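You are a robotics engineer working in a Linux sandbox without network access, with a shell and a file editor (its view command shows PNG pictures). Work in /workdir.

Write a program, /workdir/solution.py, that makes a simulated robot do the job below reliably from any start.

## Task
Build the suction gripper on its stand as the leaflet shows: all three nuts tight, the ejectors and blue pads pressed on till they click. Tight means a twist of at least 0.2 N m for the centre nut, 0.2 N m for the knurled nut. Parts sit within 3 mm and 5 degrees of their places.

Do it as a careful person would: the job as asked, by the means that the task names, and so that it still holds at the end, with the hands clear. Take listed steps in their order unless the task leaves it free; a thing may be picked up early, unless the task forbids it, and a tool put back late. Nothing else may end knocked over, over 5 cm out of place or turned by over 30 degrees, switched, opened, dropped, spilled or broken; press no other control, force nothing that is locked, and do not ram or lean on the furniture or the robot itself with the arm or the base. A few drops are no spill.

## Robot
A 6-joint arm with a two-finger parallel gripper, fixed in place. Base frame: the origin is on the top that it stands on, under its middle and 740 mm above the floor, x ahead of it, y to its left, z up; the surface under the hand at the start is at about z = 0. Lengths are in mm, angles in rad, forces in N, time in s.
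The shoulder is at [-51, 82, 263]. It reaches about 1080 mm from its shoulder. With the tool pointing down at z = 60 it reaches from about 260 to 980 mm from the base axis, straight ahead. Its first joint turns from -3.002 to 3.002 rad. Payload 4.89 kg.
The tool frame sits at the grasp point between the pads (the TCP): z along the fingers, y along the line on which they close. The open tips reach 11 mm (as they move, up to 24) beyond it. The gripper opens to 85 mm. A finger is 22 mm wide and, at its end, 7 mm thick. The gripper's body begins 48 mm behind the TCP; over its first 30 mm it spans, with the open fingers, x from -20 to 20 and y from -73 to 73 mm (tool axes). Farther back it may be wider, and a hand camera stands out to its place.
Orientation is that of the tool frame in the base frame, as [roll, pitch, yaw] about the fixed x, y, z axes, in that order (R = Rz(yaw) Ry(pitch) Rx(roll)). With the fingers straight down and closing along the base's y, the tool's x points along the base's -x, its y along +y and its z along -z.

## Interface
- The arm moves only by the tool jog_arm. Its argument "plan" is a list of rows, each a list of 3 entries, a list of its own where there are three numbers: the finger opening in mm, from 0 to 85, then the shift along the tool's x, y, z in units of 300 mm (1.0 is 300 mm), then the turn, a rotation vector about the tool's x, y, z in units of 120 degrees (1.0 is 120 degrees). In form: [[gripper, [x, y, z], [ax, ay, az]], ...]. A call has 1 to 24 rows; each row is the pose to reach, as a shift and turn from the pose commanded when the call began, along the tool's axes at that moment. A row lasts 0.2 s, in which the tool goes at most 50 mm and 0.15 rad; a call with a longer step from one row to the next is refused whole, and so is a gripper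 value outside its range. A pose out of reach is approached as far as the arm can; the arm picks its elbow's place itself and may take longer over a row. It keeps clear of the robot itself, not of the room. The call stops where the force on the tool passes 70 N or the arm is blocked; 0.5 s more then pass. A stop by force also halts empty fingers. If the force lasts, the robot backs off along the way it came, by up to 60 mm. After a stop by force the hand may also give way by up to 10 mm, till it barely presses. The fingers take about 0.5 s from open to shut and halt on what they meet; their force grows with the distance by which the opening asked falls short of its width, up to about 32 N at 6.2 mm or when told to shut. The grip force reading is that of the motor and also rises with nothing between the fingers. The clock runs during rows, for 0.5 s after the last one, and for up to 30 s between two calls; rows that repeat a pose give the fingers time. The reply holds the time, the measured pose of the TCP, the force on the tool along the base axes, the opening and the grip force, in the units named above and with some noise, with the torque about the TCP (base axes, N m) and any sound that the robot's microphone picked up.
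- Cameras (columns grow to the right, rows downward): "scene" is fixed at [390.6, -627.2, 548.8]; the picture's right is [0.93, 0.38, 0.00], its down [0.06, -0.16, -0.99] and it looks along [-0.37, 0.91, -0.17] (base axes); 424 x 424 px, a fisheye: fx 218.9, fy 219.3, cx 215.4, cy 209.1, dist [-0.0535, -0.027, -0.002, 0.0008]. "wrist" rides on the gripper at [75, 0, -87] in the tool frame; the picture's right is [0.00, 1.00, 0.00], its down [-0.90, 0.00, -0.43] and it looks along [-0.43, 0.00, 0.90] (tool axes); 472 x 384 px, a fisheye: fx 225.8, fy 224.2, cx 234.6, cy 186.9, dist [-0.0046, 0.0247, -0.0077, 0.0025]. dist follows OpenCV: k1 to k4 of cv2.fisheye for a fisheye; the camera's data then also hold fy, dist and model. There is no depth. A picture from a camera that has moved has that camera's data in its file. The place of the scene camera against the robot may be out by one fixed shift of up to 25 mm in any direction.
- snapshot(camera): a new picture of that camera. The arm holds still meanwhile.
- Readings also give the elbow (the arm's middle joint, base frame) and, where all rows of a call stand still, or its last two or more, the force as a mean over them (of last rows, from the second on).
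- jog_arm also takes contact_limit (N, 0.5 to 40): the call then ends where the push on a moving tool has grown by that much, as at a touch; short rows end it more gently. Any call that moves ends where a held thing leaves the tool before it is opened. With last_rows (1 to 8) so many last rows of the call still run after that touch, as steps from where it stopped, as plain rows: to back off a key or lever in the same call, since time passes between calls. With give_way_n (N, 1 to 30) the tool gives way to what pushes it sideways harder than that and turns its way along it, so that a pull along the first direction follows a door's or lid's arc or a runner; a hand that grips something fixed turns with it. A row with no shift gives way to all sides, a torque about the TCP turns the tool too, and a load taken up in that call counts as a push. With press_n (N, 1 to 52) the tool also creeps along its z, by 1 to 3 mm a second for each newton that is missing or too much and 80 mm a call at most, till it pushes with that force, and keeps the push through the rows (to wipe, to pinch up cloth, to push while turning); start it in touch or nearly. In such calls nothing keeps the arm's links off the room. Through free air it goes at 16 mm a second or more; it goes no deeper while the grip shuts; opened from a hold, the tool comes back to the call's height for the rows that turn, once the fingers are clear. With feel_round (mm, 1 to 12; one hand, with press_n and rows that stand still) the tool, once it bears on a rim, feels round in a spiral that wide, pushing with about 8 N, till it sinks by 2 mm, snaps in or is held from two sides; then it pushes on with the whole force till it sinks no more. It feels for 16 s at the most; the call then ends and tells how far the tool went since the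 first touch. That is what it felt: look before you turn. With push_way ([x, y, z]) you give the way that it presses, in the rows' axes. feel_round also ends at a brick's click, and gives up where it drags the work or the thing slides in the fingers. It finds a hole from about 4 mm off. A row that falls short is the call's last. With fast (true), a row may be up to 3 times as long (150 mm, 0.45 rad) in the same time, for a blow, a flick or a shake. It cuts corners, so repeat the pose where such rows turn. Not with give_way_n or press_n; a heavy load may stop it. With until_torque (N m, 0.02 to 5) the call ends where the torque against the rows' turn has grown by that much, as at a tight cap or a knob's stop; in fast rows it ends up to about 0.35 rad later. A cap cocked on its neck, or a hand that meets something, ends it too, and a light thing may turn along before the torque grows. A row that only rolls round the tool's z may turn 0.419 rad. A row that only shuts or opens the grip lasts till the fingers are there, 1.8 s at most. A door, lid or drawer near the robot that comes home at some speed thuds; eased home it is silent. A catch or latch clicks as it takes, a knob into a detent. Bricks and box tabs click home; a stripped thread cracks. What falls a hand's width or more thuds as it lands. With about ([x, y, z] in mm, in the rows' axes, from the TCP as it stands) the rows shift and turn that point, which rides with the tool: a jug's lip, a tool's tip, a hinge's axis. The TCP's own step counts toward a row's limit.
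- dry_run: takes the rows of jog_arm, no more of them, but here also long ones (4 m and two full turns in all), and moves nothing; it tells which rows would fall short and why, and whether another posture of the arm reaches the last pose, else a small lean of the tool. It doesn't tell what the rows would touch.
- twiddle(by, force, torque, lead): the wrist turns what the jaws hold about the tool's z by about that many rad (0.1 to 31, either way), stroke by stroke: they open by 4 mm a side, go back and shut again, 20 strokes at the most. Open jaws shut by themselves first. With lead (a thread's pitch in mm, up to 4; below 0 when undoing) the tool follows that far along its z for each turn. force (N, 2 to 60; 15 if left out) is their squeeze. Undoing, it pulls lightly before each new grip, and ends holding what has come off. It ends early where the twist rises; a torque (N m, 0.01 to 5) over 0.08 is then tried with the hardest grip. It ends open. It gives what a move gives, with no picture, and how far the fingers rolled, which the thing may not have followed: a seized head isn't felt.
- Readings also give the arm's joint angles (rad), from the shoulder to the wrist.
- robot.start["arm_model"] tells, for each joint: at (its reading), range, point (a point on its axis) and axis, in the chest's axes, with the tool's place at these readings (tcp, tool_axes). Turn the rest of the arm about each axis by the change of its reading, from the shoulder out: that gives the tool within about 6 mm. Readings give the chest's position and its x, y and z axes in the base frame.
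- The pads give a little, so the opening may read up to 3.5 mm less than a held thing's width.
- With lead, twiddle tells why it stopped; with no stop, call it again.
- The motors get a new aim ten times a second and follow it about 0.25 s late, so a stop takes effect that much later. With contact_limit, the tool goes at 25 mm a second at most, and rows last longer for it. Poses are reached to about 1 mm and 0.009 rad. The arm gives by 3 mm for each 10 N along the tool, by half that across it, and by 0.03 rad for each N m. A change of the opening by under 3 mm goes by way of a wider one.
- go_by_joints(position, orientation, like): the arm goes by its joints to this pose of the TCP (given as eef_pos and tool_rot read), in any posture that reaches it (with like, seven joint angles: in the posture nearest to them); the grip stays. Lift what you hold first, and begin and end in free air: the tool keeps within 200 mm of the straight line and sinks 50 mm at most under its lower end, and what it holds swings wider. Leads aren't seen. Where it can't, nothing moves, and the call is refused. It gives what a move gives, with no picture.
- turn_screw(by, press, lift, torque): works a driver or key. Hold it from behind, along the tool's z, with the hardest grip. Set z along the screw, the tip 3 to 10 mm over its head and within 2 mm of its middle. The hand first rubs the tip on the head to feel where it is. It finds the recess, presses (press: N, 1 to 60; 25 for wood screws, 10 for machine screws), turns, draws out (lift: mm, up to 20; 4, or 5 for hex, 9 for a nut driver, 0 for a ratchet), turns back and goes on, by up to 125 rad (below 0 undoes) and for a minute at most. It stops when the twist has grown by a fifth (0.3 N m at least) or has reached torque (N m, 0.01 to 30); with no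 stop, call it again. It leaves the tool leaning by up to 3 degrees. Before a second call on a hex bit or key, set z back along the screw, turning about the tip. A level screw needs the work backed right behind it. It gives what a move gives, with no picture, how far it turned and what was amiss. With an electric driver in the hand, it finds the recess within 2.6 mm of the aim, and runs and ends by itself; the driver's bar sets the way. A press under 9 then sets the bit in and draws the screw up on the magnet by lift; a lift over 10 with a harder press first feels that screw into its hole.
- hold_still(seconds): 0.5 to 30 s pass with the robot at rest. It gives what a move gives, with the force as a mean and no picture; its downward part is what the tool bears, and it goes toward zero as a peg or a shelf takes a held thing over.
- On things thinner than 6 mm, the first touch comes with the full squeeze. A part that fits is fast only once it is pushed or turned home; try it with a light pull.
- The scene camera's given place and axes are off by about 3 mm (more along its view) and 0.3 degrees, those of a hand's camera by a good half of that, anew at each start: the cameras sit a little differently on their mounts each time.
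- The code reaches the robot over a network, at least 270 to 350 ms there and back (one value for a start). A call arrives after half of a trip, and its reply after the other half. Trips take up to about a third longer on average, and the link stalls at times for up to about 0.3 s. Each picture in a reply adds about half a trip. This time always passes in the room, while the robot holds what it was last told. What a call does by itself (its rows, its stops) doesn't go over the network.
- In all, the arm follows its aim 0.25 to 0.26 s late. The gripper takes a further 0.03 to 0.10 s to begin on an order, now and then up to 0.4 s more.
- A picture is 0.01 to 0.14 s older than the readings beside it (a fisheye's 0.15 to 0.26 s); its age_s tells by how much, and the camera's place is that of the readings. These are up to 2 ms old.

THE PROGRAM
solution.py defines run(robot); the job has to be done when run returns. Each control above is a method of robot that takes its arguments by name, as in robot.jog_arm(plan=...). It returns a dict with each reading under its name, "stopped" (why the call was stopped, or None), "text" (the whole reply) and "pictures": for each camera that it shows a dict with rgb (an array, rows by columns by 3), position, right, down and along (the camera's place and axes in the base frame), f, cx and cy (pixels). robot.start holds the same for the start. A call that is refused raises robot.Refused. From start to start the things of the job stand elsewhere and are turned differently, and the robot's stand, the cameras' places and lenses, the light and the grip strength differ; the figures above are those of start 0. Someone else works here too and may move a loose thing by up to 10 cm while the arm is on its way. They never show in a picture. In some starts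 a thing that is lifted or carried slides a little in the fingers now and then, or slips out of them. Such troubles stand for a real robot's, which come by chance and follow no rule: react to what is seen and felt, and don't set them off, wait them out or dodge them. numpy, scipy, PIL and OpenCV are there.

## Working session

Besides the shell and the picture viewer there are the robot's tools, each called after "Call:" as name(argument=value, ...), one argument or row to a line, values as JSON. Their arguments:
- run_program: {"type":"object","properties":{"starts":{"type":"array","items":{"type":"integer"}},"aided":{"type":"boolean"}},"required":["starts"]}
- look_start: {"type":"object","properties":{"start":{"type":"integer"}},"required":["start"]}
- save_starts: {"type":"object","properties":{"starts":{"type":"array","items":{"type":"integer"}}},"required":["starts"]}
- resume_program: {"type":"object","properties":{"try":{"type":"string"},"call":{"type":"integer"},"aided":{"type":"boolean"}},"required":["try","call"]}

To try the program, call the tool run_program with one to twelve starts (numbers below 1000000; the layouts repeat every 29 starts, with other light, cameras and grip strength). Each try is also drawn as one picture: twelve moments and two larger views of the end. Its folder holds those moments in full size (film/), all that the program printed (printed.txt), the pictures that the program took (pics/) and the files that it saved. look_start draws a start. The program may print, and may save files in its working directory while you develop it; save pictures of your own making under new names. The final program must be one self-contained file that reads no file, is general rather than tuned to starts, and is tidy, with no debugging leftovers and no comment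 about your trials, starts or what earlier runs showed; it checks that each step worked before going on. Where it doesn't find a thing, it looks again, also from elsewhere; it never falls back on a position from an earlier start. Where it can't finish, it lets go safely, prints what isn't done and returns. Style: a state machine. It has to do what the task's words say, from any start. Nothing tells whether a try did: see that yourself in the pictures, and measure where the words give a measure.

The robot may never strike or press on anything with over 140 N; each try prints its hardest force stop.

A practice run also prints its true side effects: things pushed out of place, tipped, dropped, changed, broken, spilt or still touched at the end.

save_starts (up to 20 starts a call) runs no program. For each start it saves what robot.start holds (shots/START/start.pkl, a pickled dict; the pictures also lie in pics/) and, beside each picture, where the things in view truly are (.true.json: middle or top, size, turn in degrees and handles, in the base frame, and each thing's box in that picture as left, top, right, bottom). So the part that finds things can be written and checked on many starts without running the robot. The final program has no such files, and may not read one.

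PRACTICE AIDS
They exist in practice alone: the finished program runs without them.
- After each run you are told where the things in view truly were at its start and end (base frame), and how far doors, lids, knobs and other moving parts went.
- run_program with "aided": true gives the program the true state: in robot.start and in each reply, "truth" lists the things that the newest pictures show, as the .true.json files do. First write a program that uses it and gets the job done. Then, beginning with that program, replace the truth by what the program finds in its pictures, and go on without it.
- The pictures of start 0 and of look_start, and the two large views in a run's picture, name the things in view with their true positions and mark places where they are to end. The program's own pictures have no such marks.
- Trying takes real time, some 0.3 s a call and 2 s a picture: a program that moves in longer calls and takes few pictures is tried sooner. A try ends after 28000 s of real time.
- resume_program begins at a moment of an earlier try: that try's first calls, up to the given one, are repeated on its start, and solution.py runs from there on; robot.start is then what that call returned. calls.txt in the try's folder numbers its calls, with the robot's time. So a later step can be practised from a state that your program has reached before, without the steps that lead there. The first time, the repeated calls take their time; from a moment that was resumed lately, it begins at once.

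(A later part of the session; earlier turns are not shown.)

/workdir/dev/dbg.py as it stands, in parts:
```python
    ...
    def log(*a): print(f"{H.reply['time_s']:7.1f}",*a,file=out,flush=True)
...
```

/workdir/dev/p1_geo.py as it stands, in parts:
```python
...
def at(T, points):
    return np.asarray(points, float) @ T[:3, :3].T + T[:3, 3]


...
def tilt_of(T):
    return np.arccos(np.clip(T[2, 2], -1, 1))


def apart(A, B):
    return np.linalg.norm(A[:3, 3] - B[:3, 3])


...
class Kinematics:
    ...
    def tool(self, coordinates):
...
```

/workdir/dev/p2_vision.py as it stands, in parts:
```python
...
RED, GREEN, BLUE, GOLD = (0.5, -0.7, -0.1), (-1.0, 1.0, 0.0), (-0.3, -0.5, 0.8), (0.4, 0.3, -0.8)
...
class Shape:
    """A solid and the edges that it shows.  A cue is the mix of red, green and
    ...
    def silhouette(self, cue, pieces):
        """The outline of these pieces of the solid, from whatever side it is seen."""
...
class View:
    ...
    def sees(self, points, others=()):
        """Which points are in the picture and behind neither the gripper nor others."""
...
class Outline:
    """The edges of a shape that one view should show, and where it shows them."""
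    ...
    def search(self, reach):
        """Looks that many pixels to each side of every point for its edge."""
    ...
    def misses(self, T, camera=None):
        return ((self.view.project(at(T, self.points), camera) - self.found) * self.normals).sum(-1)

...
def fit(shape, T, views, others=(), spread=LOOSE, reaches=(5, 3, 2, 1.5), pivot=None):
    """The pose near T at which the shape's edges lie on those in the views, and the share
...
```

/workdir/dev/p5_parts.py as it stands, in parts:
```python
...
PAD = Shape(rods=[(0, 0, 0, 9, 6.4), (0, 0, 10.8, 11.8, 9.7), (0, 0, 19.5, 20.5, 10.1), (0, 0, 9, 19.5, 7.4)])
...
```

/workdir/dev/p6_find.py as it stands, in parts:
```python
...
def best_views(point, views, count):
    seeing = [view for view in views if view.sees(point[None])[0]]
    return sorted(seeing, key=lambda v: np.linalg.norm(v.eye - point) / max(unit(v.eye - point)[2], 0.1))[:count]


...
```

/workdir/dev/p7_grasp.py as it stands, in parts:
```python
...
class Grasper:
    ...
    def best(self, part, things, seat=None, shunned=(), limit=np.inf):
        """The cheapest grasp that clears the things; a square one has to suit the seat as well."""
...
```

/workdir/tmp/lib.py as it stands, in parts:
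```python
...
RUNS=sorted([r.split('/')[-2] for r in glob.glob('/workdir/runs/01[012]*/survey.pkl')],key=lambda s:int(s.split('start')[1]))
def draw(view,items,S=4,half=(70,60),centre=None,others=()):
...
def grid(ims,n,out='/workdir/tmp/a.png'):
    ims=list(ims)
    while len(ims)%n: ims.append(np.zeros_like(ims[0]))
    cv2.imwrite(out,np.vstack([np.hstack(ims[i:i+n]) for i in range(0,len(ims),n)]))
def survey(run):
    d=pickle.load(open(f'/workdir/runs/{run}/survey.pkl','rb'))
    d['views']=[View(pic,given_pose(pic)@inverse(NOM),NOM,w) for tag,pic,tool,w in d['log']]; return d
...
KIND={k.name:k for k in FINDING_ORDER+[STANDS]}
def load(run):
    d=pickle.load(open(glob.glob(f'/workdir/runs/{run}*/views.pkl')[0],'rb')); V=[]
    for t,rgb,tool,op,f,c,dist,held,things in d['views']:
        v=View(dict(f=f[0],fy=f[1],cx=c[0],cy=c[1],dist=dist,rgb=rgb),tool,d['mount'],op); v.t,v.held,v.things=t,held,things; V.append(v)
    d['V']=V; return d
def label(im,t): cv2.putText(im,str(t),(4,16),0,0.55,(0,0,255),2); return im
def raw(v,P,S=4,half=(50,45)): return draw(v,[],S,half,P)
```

```bash
cd /workdir && cut -c1-150 runs/019_start27/log.txt | awk '$1>1165 && $1<1470' | grep -v "look\|feel [\[t]\|refresh\|grip" | sed 's/  */ /g'
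```

```text
 1165.3 built [('cross beam', array([-0.41, 0.23, 0.34, -0.01, -0.01, 0.29])), ('pad plate', array([ 0.51, 0.63, -0.43, 0.13, 0.02, 0.08])), 
 1165.3 SAY the knurled nut is on
 1165.3 plan ejector [366.25 470.97 -0. ] tilt 0 aside False ('cost 0.1 sq 1 flip 0 open 30 back 48 worldlean 0', 'tip', array([0., 0., 6.])) cpu 0.
 1174.5 settle [ 0.78 0.14 0.71 -0.21 0.11 -0.08] 4.7 s
 1178.2 hold q 0.83 change [-0.48 -0.1 0. -0. 0. 0.91] mid [ 0.5 0.1 16.7] w 18.1
 1183.3 hold q 0.79 change [ 0. -0.03 -0.09 0. 0. 0.17] mid [ 0.5 0.12 16.79] w 18.1
 1186.0 settle [ 0.44 0.21 -0.56 0.19 -0.22 0.17] 2.7 s
 1187.9 press 6 {} off [-0.43 0.02 5.26] tilt 0.3 yaw -0.2 F [ 0.05 -0. 1.61]
 1189.8 press 6 {} off [-0.43 0.02 5.16] tilt 0.3 yaw -0.2 F [-0.92 0.58 5.12]
 1189.8 hold q 0.81 change [-0. 0.03 0.09 0. 0. -0.26] mid [ 0.5 0.1 16.7] w 18.1
 1197.0 reply ['the tool went since the first touch: [-0.4, -0.2, -2.0]', 'stopped in row 2: it sank and bears again, or is held from two sides; t
 1197.0 press 6 {'feel_round': 3} off [-0.15 0.02 3.34] tilt 0.9 yaw -0.2 F [-0.52 0.54 5.3 ]
 1198.8 reply ['heard: snap']
 1198.8 press 18 {} off [-0.26 -0.26 -0.05] tilt 0.5 yaw -0.4 F [-1.69 1.52 13.57]
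 1200.0 press 2 {} off [-0.26 -0.26 -0.05] tilt 0.5 yaw -0.4 F [ 1.45 -1.66 5.09]
 1203.6 height -1.2849201448842678
 1203.6 SAY the ejector is on
 1203.6 plan ejector [391.16 744.74 -0. ] tilt 0 aside False ('cost 0.0 sq 1 flip 0 open 30 back 48 worldlean 0', 'tip', array([0., 0., 6.])) cpu 0.
 1213.1 settle [ 0.31 -0.13 -0.09 0.09 0.17 0.06] 5.1 s
 1217.0 hold q 0.85 change [ 0.26 -0.04 -0. 0. 0. 0.9 ] mid [-0.01 0.04 17.3 ] w 18.1
 1222.4 hold q 0.75 change [ 0.01 0.32 -4.56 0. 0. -1.47] mid [-0.01 -0.28 21.86] w 18.1
 1224.6 settle [ 0.13 -0.36 -0.27 -0.1 0.01 0.15] 2.2 s
 1226.4 press 6 {} off [-0.14 -0.5 4.56] tilt 0.1 yaw -0.1 F [-0.31 -0.02 1.42]
 1228.2 press 6 {} off [-0.14 -0.6 4.36] tilt 0.1 yaw -0.1 F [-1.47 0.8 4.84]
 1230.1 reply ['heard: snap']
 1230.1 press 18 {} off [ 0.06 -0.74 -0.73] tilt 0.0 yaw -0.1 F [-2.32 0.6 11.79]
 1231.4 press 2 {} off [ 0.06 -0.74 -0.73] tilt 0.0 yaw -0.1 F [ 1.32 -1.4 4.54]
 1234.3 height -1.2411333174157448
 1234.3 SAY the ejector is on
 1234.3 plan pad [172.3 543.7 0. ] tilt 0 aside False ('cost 0.0 sq 1 flip 0 open 32 back 48 worldlean 0', 'tip', array([0., 0., 6.])) cpu 0.8
 1240.4 settle [-0.15 0.15 -0.16 -0.21 -0.17 -0.2 ] 2.8 s
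 1244.2 hold q 0.86 change [ 5.28 0.2 -2.49 0.12 -5.83 -0.13] mid [-3.13 -0.18 17.5 ] w 20.0
 1250.3 hold q 0.84 change [-0. 0.13 0.07 -0. 0. 0.05] mid [-3.13 -0.3 17.43] w 20.0
 1252.2 settle [-0.06 0.35 -0.45 0.15 -0.18 0.13] 1.9 s
 1254.0 press 6 {} off [ 0.88 -0.46 5.57] tilt 0.1 yaw -0.1 F [-0.58 0.99 2.18]
 1255.9 press 6 {} off [ 0.37 -1.56 3.17] tilt 0.1 yaw -0.1 F [-1.02 0.73 4.13]
 1257.8 reply ['heard: snap']
 1257.8 press 18 {} off [ 0.5 -2.23 -1.32] tilt 0.2 yaw -0.1 F [-2.02 1.74 12.07]
 1259.0 press 2 {} off [ 0.56 -2.2 -1.32] tilt 0.2 yaw -0.1 F [ 0.87 -1.01 5.2 ]
 1262.0 height -0.6682203734569612
 1262.0 SAY the pad is on
 1262.0 plan pad [387.17 671.76 -0. ] tilt 0 aside False ('cost 0.0 sq 1 flip 0 open 32 back 48 worldlean 0', 'tip', array([0., 0., 6.])) cpu 1.3
 1269.9 settle [ 0.91 -0.33 0.04 -0.03 -0.11 -0.09] 2.9 s
 1273.8 hold q 0.76 change [-0.02 0.54 -0. -0. -0. -0. ] mid [-0.55 -0.54 15.1 ] w 19.8
 1279.9 hold q 0.59 change [ 11.24 0.29 -3.46 -0.1 -14.59 0.68] mid [-6.75 -0.75 20.94] w 19.8
 1286.5 hold q 0.70 change [-0.01 0.22 -0.41 -0. -0. 0.35] mid [-6.75 -0.93 21.35] w 19.8
 1293.9 SAY put the pad aside
 1293.9 plan pad [379.91 672.35 -0.07] tilt 0 aside False ('cost 0.0 sq 1 flip 0 open 32 back 60 worldlean 0', 'tip', array([ 0., -0., 6.])) cpu 0.8
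 1301.9 settle [ 0.06 0.29 -0.33 -0.32 0.11 0.11] 3.0 s
 1305.9 hold q 0.71 change [ 0.41 0.21 -0. -0. 0. -0. ] mid [-0.22 -0.21 15.17] w 20.2
 1312.0 hold q 0.83 change [ 6.58 -0.29 -3.72 0.38 -6.83 -2.11] mid [-4.51 -0.01 19.57] w 20.2
 1314.2 settle [ 0.32 0.07 -0.63 0.02 -0.11 -0.01] 2.2 s
 1316.1 press 6 {} off [ 0.8 -0.58 3.89] tilt 0.1 yaw 0.0 F [ 0.26 -0.13 -0.06]
 1318.0 press 18 {} off [ 1.93 -1.8 0.23] tilt 0.3 yaw 0.0 F [-1.63 1.5 12.24]
 1319.8 reply ['heard: snap']
 1319.8 press 26 {} off [ 4.08 -2.58 -4.19] tilt 0.2 yaw 0.0 F [-0.93 0.92 18.78]
 1321.2 press 2 {} off [ 4.14 -2.6 -4. ] tilt 0.1 yaw 0.0 F [ 2.67 -2.88 7.35]
 1324.6 height -0.7641690748407086
 1324.6 SAY the pad is on
 1324.6 plan pad [454.85 653.97 -0.07] tilt 0 aside False ('cost 0.0 sq 1 flip 0 open 32 back 48 worldlean 0', 'tip', array([0., 0., 6.])) cpu 0.8
 1331.7 settle [ 0.69 -0.43 0.77 0.03 -0. -0.02] 2.8 s
 1335.5 hold q 0.50 change [ 0.47 0.07 -0. -0. 0. -0. ] mid [-0.57 -0.07 15.57] w 20.1
 1340.8 hold q 0.90 change [ 4.58 0.03 -3.37 -0.04 -4.38 0.07] mid [-3.69 -0.11 19.28] w 20.1
 1343.2 settle [ 0.27 0.19 0.04 -0.06 0.22 -0.06] 2.4 s
 1345.0 press 6 {} off [ 0.97 -0.78 3.76] tilt 0.2 yaw 0.0 F [ 0.69 -0.57 0.56]
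 1346.9 reply ['heard: snap']
 1346.9 press 18 {} off [ 1.67 -1.03 -2.06] tilt 0.2 yaw 0.0 F [-0.76 1.33 11. ]
 1348.2 press 2 {} off [ 1.6 -1.01 -2.07] tilt 0.3 yaw 0.0 F [-0.28 0.56 6.14]
 1351.1 height -0.8081733280632051
 1351.1 SAY the pad is on
 1351.1 plan pad [296.4 718.44 7.94] tilt 0 aside False ('cost 0.1 sq 1 flip 0 open 32 back 48 worldlean 0', 'tip', array([-0., 0., 6.])) cpu 1.0
 1359.3 settle [-0.31 0.15 0.37 -0.09 -0.11 0.09] 2.9 s
 1363.2 hold q 0.57 change [ 0.24 0.24 0. 0. -0. -0. ] mid [-0.28 -0.24 14.46] w 19.3
 1371.2 hold q 0.73 change [ 10.69 0.06 -3.04 0.03 -16.11 -0.18] mid [-5.67 -0.32 19.86] w 19.3
 1377.5 hold q 0.90 change [ 0. -0.06 1.86 0. 0. -0.01] mid [-5.67 -0.26 18. ] w 19.3
 1384.7 SAY put the pad aside
 1384.7 plan pad [354.5 696.29 -0.07] tilt 0 aside False ('cost 0.0 sq 1 flip 0 open 32 back 48 worldlean 0', 'tip', array([-0., -0., 6.])) cpu 0.9
 1392.6 settle [-0.29 -0.04 0.47 -0.21 0.29 0.24] 2.9 s
 1396.5 hold q 0.00 change [0. 0. 0. 0. 0. 0.] mid [ 0.42 0. 15.47] w 20.2
 1402.5 hold q 0.82 change [ 4.52 0.07 -2.88 -0. -3.91 -0. ] mid [-2.84 -0.07 18.59] w 20.2
 1404.7 settle [ 0.28 -0.12 -0.65 0.02 -0.05 0.25] 2.2 s
 1406.7 press 6 {} off [-0.38 -0.13 5.03] tilt 0.2 yaw -0.3 F [-0.22 0.09 0.9 ]
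 1408.5 press 6 {} off [-0.23 -0.27 4.94] tilt 0.1 yaw -0.3 F [-1.18 0.75 5.21]
 1408.5 hold q 0.75 change [-0. 0.14 0.24 -0. -0. 0.08] mid [-2.84 -0.21 18.35] w 20.2
 1416.3 reply ['the tool went since the first touch: [1.3, 2.2, -5.5]', 'stopped in row 2: it sank and bears again, or is held from two sides; the
 1416.3 press 6 {'feel_round': 3} off [ 1.81 -2.18 -0.24] tilt 0.6 yaw -0.3 F [0.52 2.13 5.5 ]
 1418.1 reply ['heard: snap']
 1418.1 press 18 {} off [ 2.82 -2.63 -2.82] tilt 0.6 yaw -0.3 F [-2.55 1.6 13.87]
 1419.5 press 2 {} off [ 2.92 -2.56 -2.73] tilt 0.5 yaw -0.3 F [-0.07 -1.21 6.46]
 1422.8 height 0.8462808676301563
 1422.8 SAY the pad is on
 1422.8 plan pad [255.77 764.12 7.94] tilt 0 aside False ('cost 0.0 sq 1 flip 0 open 32 back 48 worldlean 0', 'tip', array([0., 0., 6.])) cpu 1.8
 1431.5 settle [-0.03 -0.14 -0.33 -0.02 0.29 0.09] 2.9 s
 1435.4 hold q 0.42 change [ 0.21 0.18 -0. -0. 0. -0. ] mid [-0.27 -0.18 15.16] w 19.9
 1441.2 hold q 0.83 change [ 4.5 -0.02 -3.79 -0.07 -3.78 0.23] mid [-3.51 -0.16 19.23] w 19.9
 1445.4 settle [ 0.27 -0.28 0.3 -0.15 -0.03 -0.01] 4.2 s
 1447.3 press 6 {} off [-0.03 -0.13 4.78] tilt 0.2 yaw 0.0 F [-1.24 1.14 2.86]
 1449.1 press 6 {} off [ 0.24 -0.41 4.8 ] tilt 0.2 yaw -0.0 F [-1.58 1.24 5.78]
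 1449.1 hold q 0.83 change [-0. 0.03 -0.14 -0. -0. 0.02] mid [-3.51 -0.19 19.37] w 19.9
 1458.2 reply ['the tool went since the first touch: [1.6, 2.3, -6.5]', 'heard: snap', 'stopped in row 2: it sank and bears again, or is held from
 1458.2 press 6 {'feel_round': 3} off [ 2.29 -1.99 -2.05] tilt 0.1 yaw 0.1 F [-0.83 1.32 5.63]
 1459.4 press 2 {} off [ 2.29 -1.99 -2.05] tilt 0.1 yaw 0.1 F [-0.22 0.26 2.13]
 1462.2 height 0.4947689658974639
 1462.2 SAY the pad is on
 1462.2 plan pad [135.72 807.44 -0. ] tilt 0 aside False ('cost 0.0 sq 1 flip 0 open 32 back 48 worldlean 0', 'tip', array([0., 0., 6.])) cpu 0.3
 1468.4 settle [ 0.1 0.44 0.04 0.21 -0.11 0.2 ] 2.8 s
```

```bash
cd /workdir && cat tmp/gp.out | cut -c1-330; cat > tmp/t1.py <<'EOF'
exec(open('/workdir/tmp/lib.py').read())
d=load('019_start27'); V=d['V']; ims=[]
print(survey(RUNS[0])['truth'][-3])
def vt(t): return min(V,key=lambda v:abs(v.t-t))
for t in (1244.2,1335.5,1396.5,1402.5):
    v=vt(t); P=at(v.tool,(0,0,15)); ims+=[label(raw(v,P,6,(30,30)),t),draw(v,[(PAD,v.tool@vt(min(t,1396.5)).held)],6,(30,30),P)]
grid(ims,4)
EOF
python3 tmp/t1.py
```

```text
010_start0 cpu 64 rows 513 ['EARLY pad p0.9', 'EARLY pad0.0', 'EARLY pad0.0', 'FLIP', 'regrasp centr0.0', 'unflip', 'FLIP', 'regrasp pad p0.1', 'slow27', 'unflip', 'regrasp eject4.9', 'regrasp pad3.3']
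011_start4 cpu 40 rows 496 ['EARLY centr0.0', 'cross1.0', 'NOWAY seat pad plate', 'eject1.7', 'regrasp eject3.3', 'regrasp pad3.3', 'regrasp pad3.5', 'regrasp pad3.6']
011_start2 cpu 236 rows 533 ['EARLY pad0.0', 'regrasp cross5.4', 'slow66', 'FLIP', 'regrasp centr0.9', 'unflip', 'FLIP', 'regrasp pad p0.3', 'slow130', 'unflip', 'eject1.0', 'regrasp pad3.3', 'regrasp pad3.3', 'pad1.2']
010_start6 cpu 190 rows 536 ['FLIP', 'EARLY pad p1.6', 'unflip', 'EARLY pad0.0', 'EARLY pad0.0', 'EARLY pad0.0', 'FLIP', 'regrasp centr0.0', 'unflip', 'FLIP', 'regrasp pad p0.1', 'slow107', 'unflip', 'regrasp knurl5.1', 'regrasp eject3.6']
011_start15 cpu 90 rows 448 ['EARLY pad p0.2', 'EARLY pad0.0', 'EARLY pad0.0', 'EARLY pad0.0', 'EARLY pad0.0', 'EARLY pad4.8', 'EARLY eject0.0', 'NOWAY pick ejector', 'NOWAY seat ejector', 'regrasp pad3.6']
012_start20 cpu 68 rows 394 ['EARLY pad p0.2', 'EARLY pad0.0', 'FLIP', 'regrasp pad p5.9', 'slow36', 'unflip', 'missing knurled nut', 'missing knurled nut', 'pad1.6']
012_start21 cpu 67 rows 568 ['EARLY pad p1.8', 'EARLY pad0.0', 'EARLY pad1.8', 'EARLY pad0.0', 'FLIP', 'regrasp centr0.0', 'unflip', 'FLIP', 'regrasp pad p0.2', 'unflip', 'FLIP', 'regrasp knurl0.0', 'unflip', 'regrasp pad3.6']
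012_start22 cpu 37 rows 437 ['EARLY pad p0.1', 'EARLY pad0.0', 'EARLY knurl0.0', 'regrasp centr3.3', 'pad p3.5', 'missing knurled nut', 'regrasp eject3.6']
012_start19 cpu 270 rows 417 ['EARLY pad0.0', "SETBACK the pad plate can't be grasped", 'regrasp knurl3.3', 'eject1.5', 'regrasp pad3.5', 'regrasp pad3.5', 'regrasp pad4.7']
012_start24 cpu 89 rows 521 ['EARLY pad p0.0', 'EARLY pad0.0', 'EARLY pad0.0', 'EARLY eject0.0', 'FLIP', 'regrasp centr5.4', 'unflip', 'FLIP', 'regrasp pad p0.9', 'slow32', 'unflip', 'regrasp pad3.5']
012_start25 cpu 78 rows 461 ['FLIP', 'EARLY pad p0.2', 'slow39', 'unflip', 'EARLY pad0.0', 'EARLY pad0.0', 'FLIP', 'EARLY knurl0.0', 'unflip', 'regrasp eject3.9']
{'name': 'suction pad', 'centre': [695.0, 690.0, 10.0], 'size': [20.0, 20.0, 21.0], 'yaw': -29.0, 'tilt': 0, 'foot_top_z': [0.0, 21.0]}
```

View /workdir/tmp/a.png

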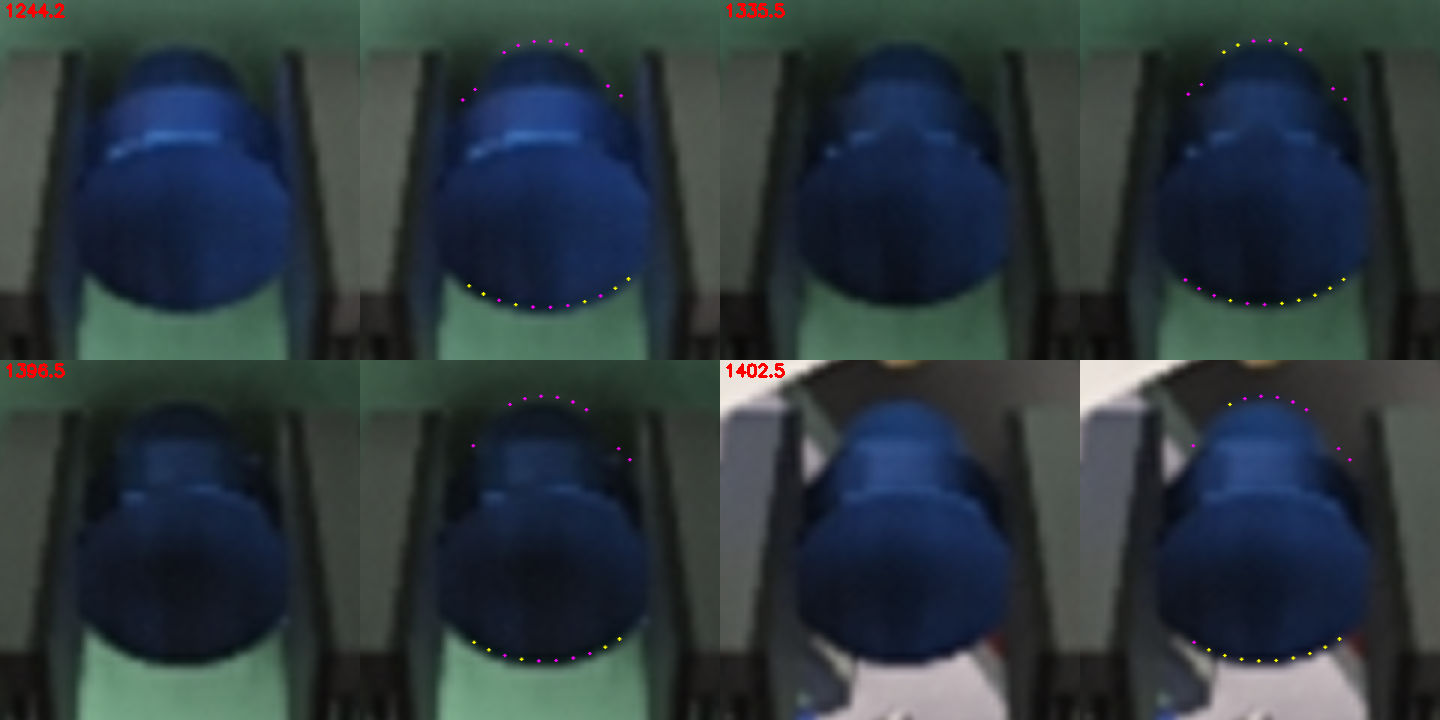

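```bash
cd /workdir && cat > tmp/t1.py <<'EOF'
exec(open('/workdir/tmp/lib.py').read())
import re
cases=[]
for run in ('019_start27','019_start12','019_start9'):
    d=load(run); V=d['V']; L=open(f'/workdir/runs/{run}/log.txt').read().splitlines(); kind=None; prev=None
    for i,l in enumerate(L):
        m=re.match(r'\s*[\d.]+ plan (.*?) \[',l)
        if m: kind=m.group(1); first=None
        m=re.match(r'\s*[\d.]+\s+look (\d+)',l)
        if m and kind=='pad' and i+1<len(L):
            v=V[int(m.group(1))]
            if 'refresh True' in L[i+1]:
                T=min([T for n,T in v.things if n=='pad'],key=lambda T:apart(T,v.tool))
                if tilt_of(T)<0.02 and apart(T,v.tool)<100: cases.append(('mat',v,T))
            elif 'hold' in L[i+1]:
                if first is None: first=v.held
                if abs(first[2,2]+1)<1e-3: cases.append(('held',v,v.tool@first))
print(len(cases))
def shape(p):
    sr,mr,mz,tr,tz=p
    return Shape(rods=[(0,0,0,9,sr),(0,0,mz-.5,mz+.5,mr),(0,0,tz-0.8,tz,tr),(0,0,9,19.5,7.0)]).silhouette(BLUE,[0,1,2])
def cost(p,verbose=False):
    sh=shape(p); c=[];q=[]
    for k,v,T in cases[::2]:
        T,s=fit(sh,T,[v],(),(4,4,FIXED,FIXED,FIXED,FIXED),(4,2,1.5)); o=Outline(sh,T,v).search(2); m=o.misses(T)
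        if o.weights.sum()>6: c.append(np.average(np.minimum(m**2,1),weights=o.weights)); q.append(s)
    return np.sqrt(np.mean(c)),np.mean(q)
p=np.array([6.4,9.7,11.3,10.1,20.5]); best=cost(p); print(best)
for step in (0.5,0.25):
  for it in range(2):
    for i in range(5):
        for s in (-1,1):
            while True:
                r=p.copy(); r[i]+=s*step*(2 if i==2 else 1); c=cost(r)
                if c[0]<best[0] and r[4]<=21: p,best=r,c
                else: break
    print(p,best)
EOF
OMP_NUM_THREADS=1 python3 tmp/t1.py; cut -c1-170 runs/019_start12/log.txt | awk '$1>1004 && $1<1130' | grep -v "look\|feel [\[t]\|settle" | sed 's/  */ /g'
```

```text
73
(np.float64(0.33172283338802794), np.float64(0.766453120777828))
[ 6.4  9.2 11.3 10.1 20. ] (np.float64(0.28201806571142385), np.float64(0.8199408929141094))
[ 6.4  9.2 10.3 10.1 20. ] (np.float64(0.2790943953012181), np.float64(0.7829120045383527))
[ 6.65  9.2  10.3  10.1  20.  ] (np.float64(0.2689252885619893), np.float64(0.8007106795519537))
[ 6.65  9.2  10.3  10.1  20.  ] (np.float64(0.2689252885619893), np.float64(0.8007106795519537))
 1004.2 built [('cross beam', array([-0.28, 0.23, 0.3 , 0.03, -0.05, 0.07])), ('pad plate', array([-0.14, 0.54, 0.06, 0.01, -0. , -0.2 ])), ('pad plate', array(
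 1004.2 SAY the knurled nut is on
 1004.2 plan ejector [824.43 348.61 0. ] tilt 0 aside False ('cost 0.1 sq 1 flip 0 open 30 back 48 worldlean 0', 'tip', array([0., 0., 6.])) cpu 0.4
 1009.8 refresh True [ 0.22 -0.05 -0. -0. 0. 0.29]
 1018.5 grip 0 17.9 [-0.14 -0.18 0.11]
 1018.5 hold q 0.87 change [ 0.28 -0.15 -0. 0. -0. -0.56] mid [ 0.07 0.15 17.2 ] w 17.9
 1023.5 reply ['stopped in row 8: the held thing left the tool; the commanded pose is now the measured one']
 1024.8 SAY put_on: the ejector slipped out of the fingers
 1038.3 detect 2 [('ejector', array([783.47, 208.56, -0. ]), 0)]
 1038.3 plan ejector [783.47 208.56 -0. ] tilt 0 aside False ('cost 0.1 sq 1 flip 0 open 30 back 48 worldlean 0', 'tip', array([0., 0., 6.])) cpu 0.4
 1049.6 refresh True [ 0.13 -0.44 -0. -0. 0. -0.71]
 1058.2 grip 0 18.0 [-0.43 -0.28 0.9 ]
 1058.2 hold q 0.85 change [-0.61 -0.12 0. 0. 0. -0.55] mid [ 0.82 0.12 17.3 ] w 18.0
 1063.5 reply ['heard: thud']
 1064.7 SAY put_on: the ejector slipped out of the fingers
 1077.3 height None
 1077.3 SAY fasten: the ejector isn't in its seat
 1084.1 detect 2 []
 1084.1 plan ejector [903.07 406.56 0. ] tilt 0 aside False ('cost 3.3 sq 0 flip 0 open 30 back 48 worldlean 9', 'tip', array([1.18, 0. , 6.1 ])) cpu 0.5
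 1094.9 refresh True [ 0.27 0.13 -0. -0. -0. 0.87]
 1102.3 grip 0 18.0 [ 0.11 -0.08 -0.05]
 1102.3 hold q 0.71 change [ 0.62 -0.24 -0. -0. 0. 0.08] mid [-0.22 0.24 17.38] w 18.0
 1110.2 hold q 0.84 change [ 0. -0.02 -0.05 0. 0. 0.15] mid [-0.22 0.27 17.44] w 18.0
 1117.2 refresh True [-0.13 -0.26 -0. 0. -0. -0.4 ]
 1117.2 SAY put the ejector aside
 1117.2 plan ejector [776.03 254.52 -0.04] tilt 0 aside False ('cost 0.0 sq 1 flip 0 open 30 back 48 worldlean 0', 'tip', array([0., 0., 6.])) cpu 0.4
 1120.5 refresh True [ 0.02 -0.23 0. 0. -0. 0.16]
 1128.7 grip 0 18.1 [-0.03 0.03 0.06]
 1128.7 hold q 0.90 change [-0.17 -0.42 0. -0. -0. 0.46] mid [ 0.07 0.42 17.24] w 18.1
```

```bash
cd /workdir && cut -c1-190 runs/019_start9/log.txt | awk '($1>222&&$1<262)||($1>524&&$1<545)||($1>605&&$1<745)||($1>987&&$1<1060)' | grep -v "look\|feel [\[t]\|settle\|built" | sed 's/  */ /g'; echo; cut -c1-190 runs/019_start27/log.txt | awk '($1>499&&$1<548)||($1>780&&$1<945)||($1>236&&$1<260)' | grep -v "look\|feel [\[t]\|settle\|built" | sed 's/  */ /g'
```

```text
 222.1 refresh True [ 0.44 -0.39 -0. 0. 0. -0.01]
 222.1 SAY put the pad aside
 222.1 plan knurled nut [434.44 180.01 0. ] tilt 0 aside True ('cost 0.0 sq 0 flip 0 open 40 back 48 worldlean 0', 'tip', array([0. , 0. , 3.1])) cpu 2.4
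 229.7 refresh True [ 0.01 -0.76 0. -0. 0. -0.02]
 236.4 grip 0 26.9 [0.25 0.01 0.32]
 236.4 hold q 0.93 change [ 0.01 0.08 0. -0. -0. -0. ] mid [-0.49 -0.08 16.6 ] w 26.9
 241.3 reply ['stopped in row 1: the held thing left the tool; the commanded pose is now the measured one']
 242.7 SAY put_aside: the knurled nut slipped out of the fingers
 250.2 detect 2 [('knurled nut', array([702.67, 175.82, 4.06]), 0)]
 250.2 plan flange adapter [486.75 32.25 0. ] tilt 0 aside False ('cost 0.0 sq 1 flip 0 open 68 back 48 worldlean 0', 'tip', array([ 0., -0., 4.])) cpu 0.7
 258.4 refresh True [-0.5 -0.62 -0. 0. -0. 0.11]
 524.8 SAY the centre nut is on
 524.8 plan pad plate [411.08 -39.87 1.51] tilt 2 aside False ('cost 0.1 sq 1 flip 0 open 68 back 48 worldlean 1', 'tip', array([ 0. , -0. , 1.5])) cpu 0.4
 530.5 refresh False [0. 0. 0. 0. 0. 0.]
 530.5 SAY pick: the pad plate isn't where it was
 538.2 detect 2 [('pad plate', array([454.21, -64.91, -0.25]), 0)]
 538.2 plan pad plate [454.21 -64.91 -0.25] tilt 0 aside False ('cost 0.0 sq 1 flip 0 open 68 back 48 worldlean 0', 'tip', array([ 0. , -0. , 1.5])) cpu 0.5
 543.6 refresh True [-0.08 -0.33 0.4 0.18 0.03 -0.01]
 605.7 height 0.018935228554028072
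 605.7 SAY the pad plate is on
 605.7 plan knurled nut [702.67 175.82 4.06] tilt 0 aside False ('cost 0.0 sq 1 flip 0 open 40 back 48 worldlean 0', 'tip', array([0. , 0. , 3.1])) cpu 0.5
 609.9 refresh False [0. 0. 0. 0. 0. 0.]
 609.9 SAY pick: the knurled nut isn't where it was
 625.3 detect 2 [('knurled nut', array([596.89, 57.93, 17.86]), 90)]
 625.3 plan knurled nut [596.89 57.93 17.86] tilt 90 aside False ('cost 8.1 sq 0 flip 0 open 36 back 48 worldlean 50', 'tip', array([ 1.29, 4.82, 10.73])) cpu 42.8
 660.6 refresh True [ 0.7 0. 1.22 -0. 8.84 -0. ]
 660.6 plan knurled nut [598. 58.79 17.86] tilt 90 aside False ('cost 7.6 sq 0 flip 0 open 40 back 48 worldlean 50', 'tip', array([ 1.29, 4.82, 10.73])) cpu 33.0
 692.3 refresh True [-0.15 -0. 0.42 -0. 5.22 -0. ]
 699.3 grip 0 0.1 [ 0.17 -0.17 0.07]
 702.4 SAY pick: the fingers didn't close on the knurled nut
 702.4 plan knurled nut [598.44 58.77 17.86] tilt 90 aside False ('cost 6.1 sq 0 flip 0 open 40 back 48 worldlean 32', 'tip', array([ 0.34, 1.26, 10.33])) cpu 11.3
 720.2 refresh False [0. 0. 0. 0. 0. 0.]
 720.2 SAY pick: the knurled nut isn't where it was
 733.4 detect 2 [('knurled nut', array([581.8 , 262.09, 23.86]), 90)]
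 733.4 plan knurled nut [581.8 262.09 23.86] tilt 90 aside False False cpu 28.4
 733.4 plan knurled nut [ 297.24 -218.93 0. ] tilt 0 aside False ('cost 0.0 sq 1 flip 0 open 40 back 48 worldlean 0', 'tip', array([ 0. , -0. , 3.1])) cpu 0.8
 987.3 SAY the knurled nut is on
 987.3 plan knurled nut [581.8 262.09 23.86] tilt 90 aside False False cpu 30.8
 987.3 SAY choose: the knurled nut can't be grasped
 1036.0 detect 2 [('knurled nut', array([441.64, 195.19, 13.8 ]), 90)]
 1036.0 plan knurled nut [441.64 195.19 13.8 ] tilt 90 aside False ('cost 5.9 sq 0 flip 0 open 36 back 60 worldlean 68', 'tip', array([ 0. , -0.93, 7.28])) cpu 3.1
 1050.7 SAY pick: there is no free way

 236.3 height 0.332860618981627
 236.3 SAY the cross beam is on
 236.3 plan centre nut [395.98 365.32 -0. ] tilt 0 aside False ('cost 0.0 sq 1 flip 0 open 40 back 48 worldlean 0', 'tip', array([0. , 0. , 3.1])) cpu 0.7
 240.3 refresh True [-0.38 -0.64 0. 0. -0. -0.01]
 246.8 grip 0 25.6 [ 0.13 0.2 -0.07]
 246.8 hold q 0.95 change [ 1.97 0.27 -0. 0. 0. -0. ] mid [-2.81 -0.27 17.1 ] w 25.6
 252.1 hold q 0.98 change [ 0. 0.02 -0.07 0. 0. -0. ] mid [-2.81 -0.29 17.17] w 25.6
 259.2 refresh True [-0.03 1.35 0. 0. -0. 0. ]
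 259.2 SAY put the centre nut aside
 259.2 plan centre nut [398.31 355.14 -0.08] tilt 0 aside False ('cost 0.0 sq 1 flip 0 open 40 back 48 worldlean 0', 'tip', array([0. , 0. , 3.1])) cpu 0.8
 499.2 height -0.7804382635293905
 499.2 SAY the pad plate is on
 499.2 plan pad plate [402.6 54.8 -0.07] tilt 0 aside False ('cost 0.1 sq 1 flip 0 open 68 back 48 worldlean 0', 'tip', array([ 0. , -0. , 1.5])) cpu 0.5
 507.7 refresh True [ 0.07 0.19 0.11 0.01 0. -0.02]
 514.8 grip 0 55.8 [-0.25 -0.11 1.43]
 514.8 hold q 0.92 change [ 0.37 0.1 -0.73 -0.15 -0.21 -0.11] mid [-0.52 -0.14 17.99] w 55.8
 519.8 reply ['stopped in row 8: the held thing left the tool; the commanded pose is now the measured one']
 521.2 SAY put_on: the pad plate slipped out of the fingers
 528.9 detect 2 [('pad plate', array([428.11, 101.49, 0.29]), 0)]
 528.9 plan pad plate [428.11 101.49 0.29] tilt 0 aside False ('cost 0.1 sq 1 flip 0 open 68 back 48 worldlean 0', 'tip', array([ 0. , -0. , 1.5])) cpu 0.3
 534.5 refresh False [0. 0. 0. 0. 0. 0.]
 534.5 SAY pick: the pad plate isn't where it was
 542.2 detect 2 [('pad plate', array([450.14, 188.66, -0.24]), 1)]
 542.2 plan pad plate [450.14 188.66 -0.24] tilt 1 aside False ('cost 1.0 sq 1 flip 0 open 68 back 48 worldlean 0', 'tip', array([ 0., -0., 3.])) cpu 0.3
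 547.4 refresh True [-0.35 -0.04 0.43 0.18 0.46 0.08]
 780.5 SAY the knurled nut is on
 780.5 plan knurled nut [334.82 102.14 -0. ] tilt 0 aside False ('cost 0.0 sq 0 flip 1 open 40 back 48 worldlean 0', 'tip', array([-0. , 0. , 3.1])) cpu 1.8
 792.8 refresh True [-0.01 -0.3 0. 0. -0. -0. ]
 798.3 grip 0 26.7 [0.11 0.25 0.17]
 798.3 hold q 0.78 change [-0.2 0.09 -0. -0. -0. -0. ] mid [ 0.22 -0.09 17.2 ] w 26.7
 803.1 hold q 1.00 change [ 0. 0.07 -0.1 -0. -0. -0. ] mid [ 0.22 -0.16 17.3 ] w 26.7
 810.1 refresh True [-0.04 0.53 -0. -0. 0. -0.02]
 810.1 SAY put the knurled nut aside
 810.1 plan knurled nut [381.67 134.77 -0.09] tilt 0 aside False ('cost 0.0 sq 1 flip 0 open 40 back 48 worldlean 0', 'tip', array([ 0. , -0. , 3.1])) cpu 1.6
 822.6 refresh True [-0.37 -0.68 -0. 0. 0. -0.01]
 828.2 grip 0 25.6 [ 0.08 -0.05 -0.02]
 828.2 hold q 0.97 change [ 1.14 0.18 0. -0. -0. -0. ] mid [-1.71 -0.18 16.99] w 25.6
 835.5 reply ['heard: thud', 'stopped in row 17: the held thing left the tool; the commanded pose is now the measured one']
 836.9 SAY put_on: the knurled nut slipped out of the fingers
 850.0 detect 2 []
 925.6 detect 14 [('knurled nut', array([200.76, 405.06, 0. ]), 0)]
 925.6 plan knurled nut [200.76 405.06 0. ] tilt 0 aside False ('cost 4.6 sq 0 flip 0 open 40 back 48 worldlean 19', 'tip', array([-0. , -0.83, 7.24])) cpu 6.6
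 937.1 refresh True [-0.13 -0.01 0. 0. -0. 0.01]
 943.9 grip 0 27.5 [ 0.02 -0.1 0.13]
 943.9 hold q 0.28 change [0. 0. 0. 0. 0. 0.] mid [ 0.1 0. 20.62] w 27.5
```

```bash
cd /workdir && cat > tmp/t1.py <<'EOF'
exec(open('/workdir/tmp/lib.py').read())
d=load('019_start12'); V=[v for v in d['V'] if v.t>1065]; ims=[]; P=np.array([625,194,9.])
blk=[(KIND[n].shape.solid,T) for n,T in V[-1].things if T[2,3]>30]
vs=[v for v in V if v.sees(P[None],blk)[0]]; print(len(vs),len(V))
for v in vs[:2]+best_views(P,vs,3): ims.append(label(raw(v,P,4,(36,36)),'%d %d'%(v.t,np.linalg.norm(v.eye-P))))
d=load('019_start9'); V=d['V']
def vt(t): return min(V,key=lambda v:abs(v.t-t))
for t,P in ((250.2,(702.7,175.8,10)),(609.9,(702.7,175.8,10)),(625.3,(597,58,17)),(692.3,(598,58,17)),(720.2,(598,58,17)),(733.4,(582,262,24)),(1036,(441.6,195,14))):
    ims.append(label(raw(vt(t),P,3,(48,48)),t))
ims+= [cv2.resize(vt(t).rgb[:,44:428,::-1],(288,288)) for t in (246.5,250.2,1036)]
grid(ims,5)
EOF
python3 tmp/t1.py
```

```text
49 98
```

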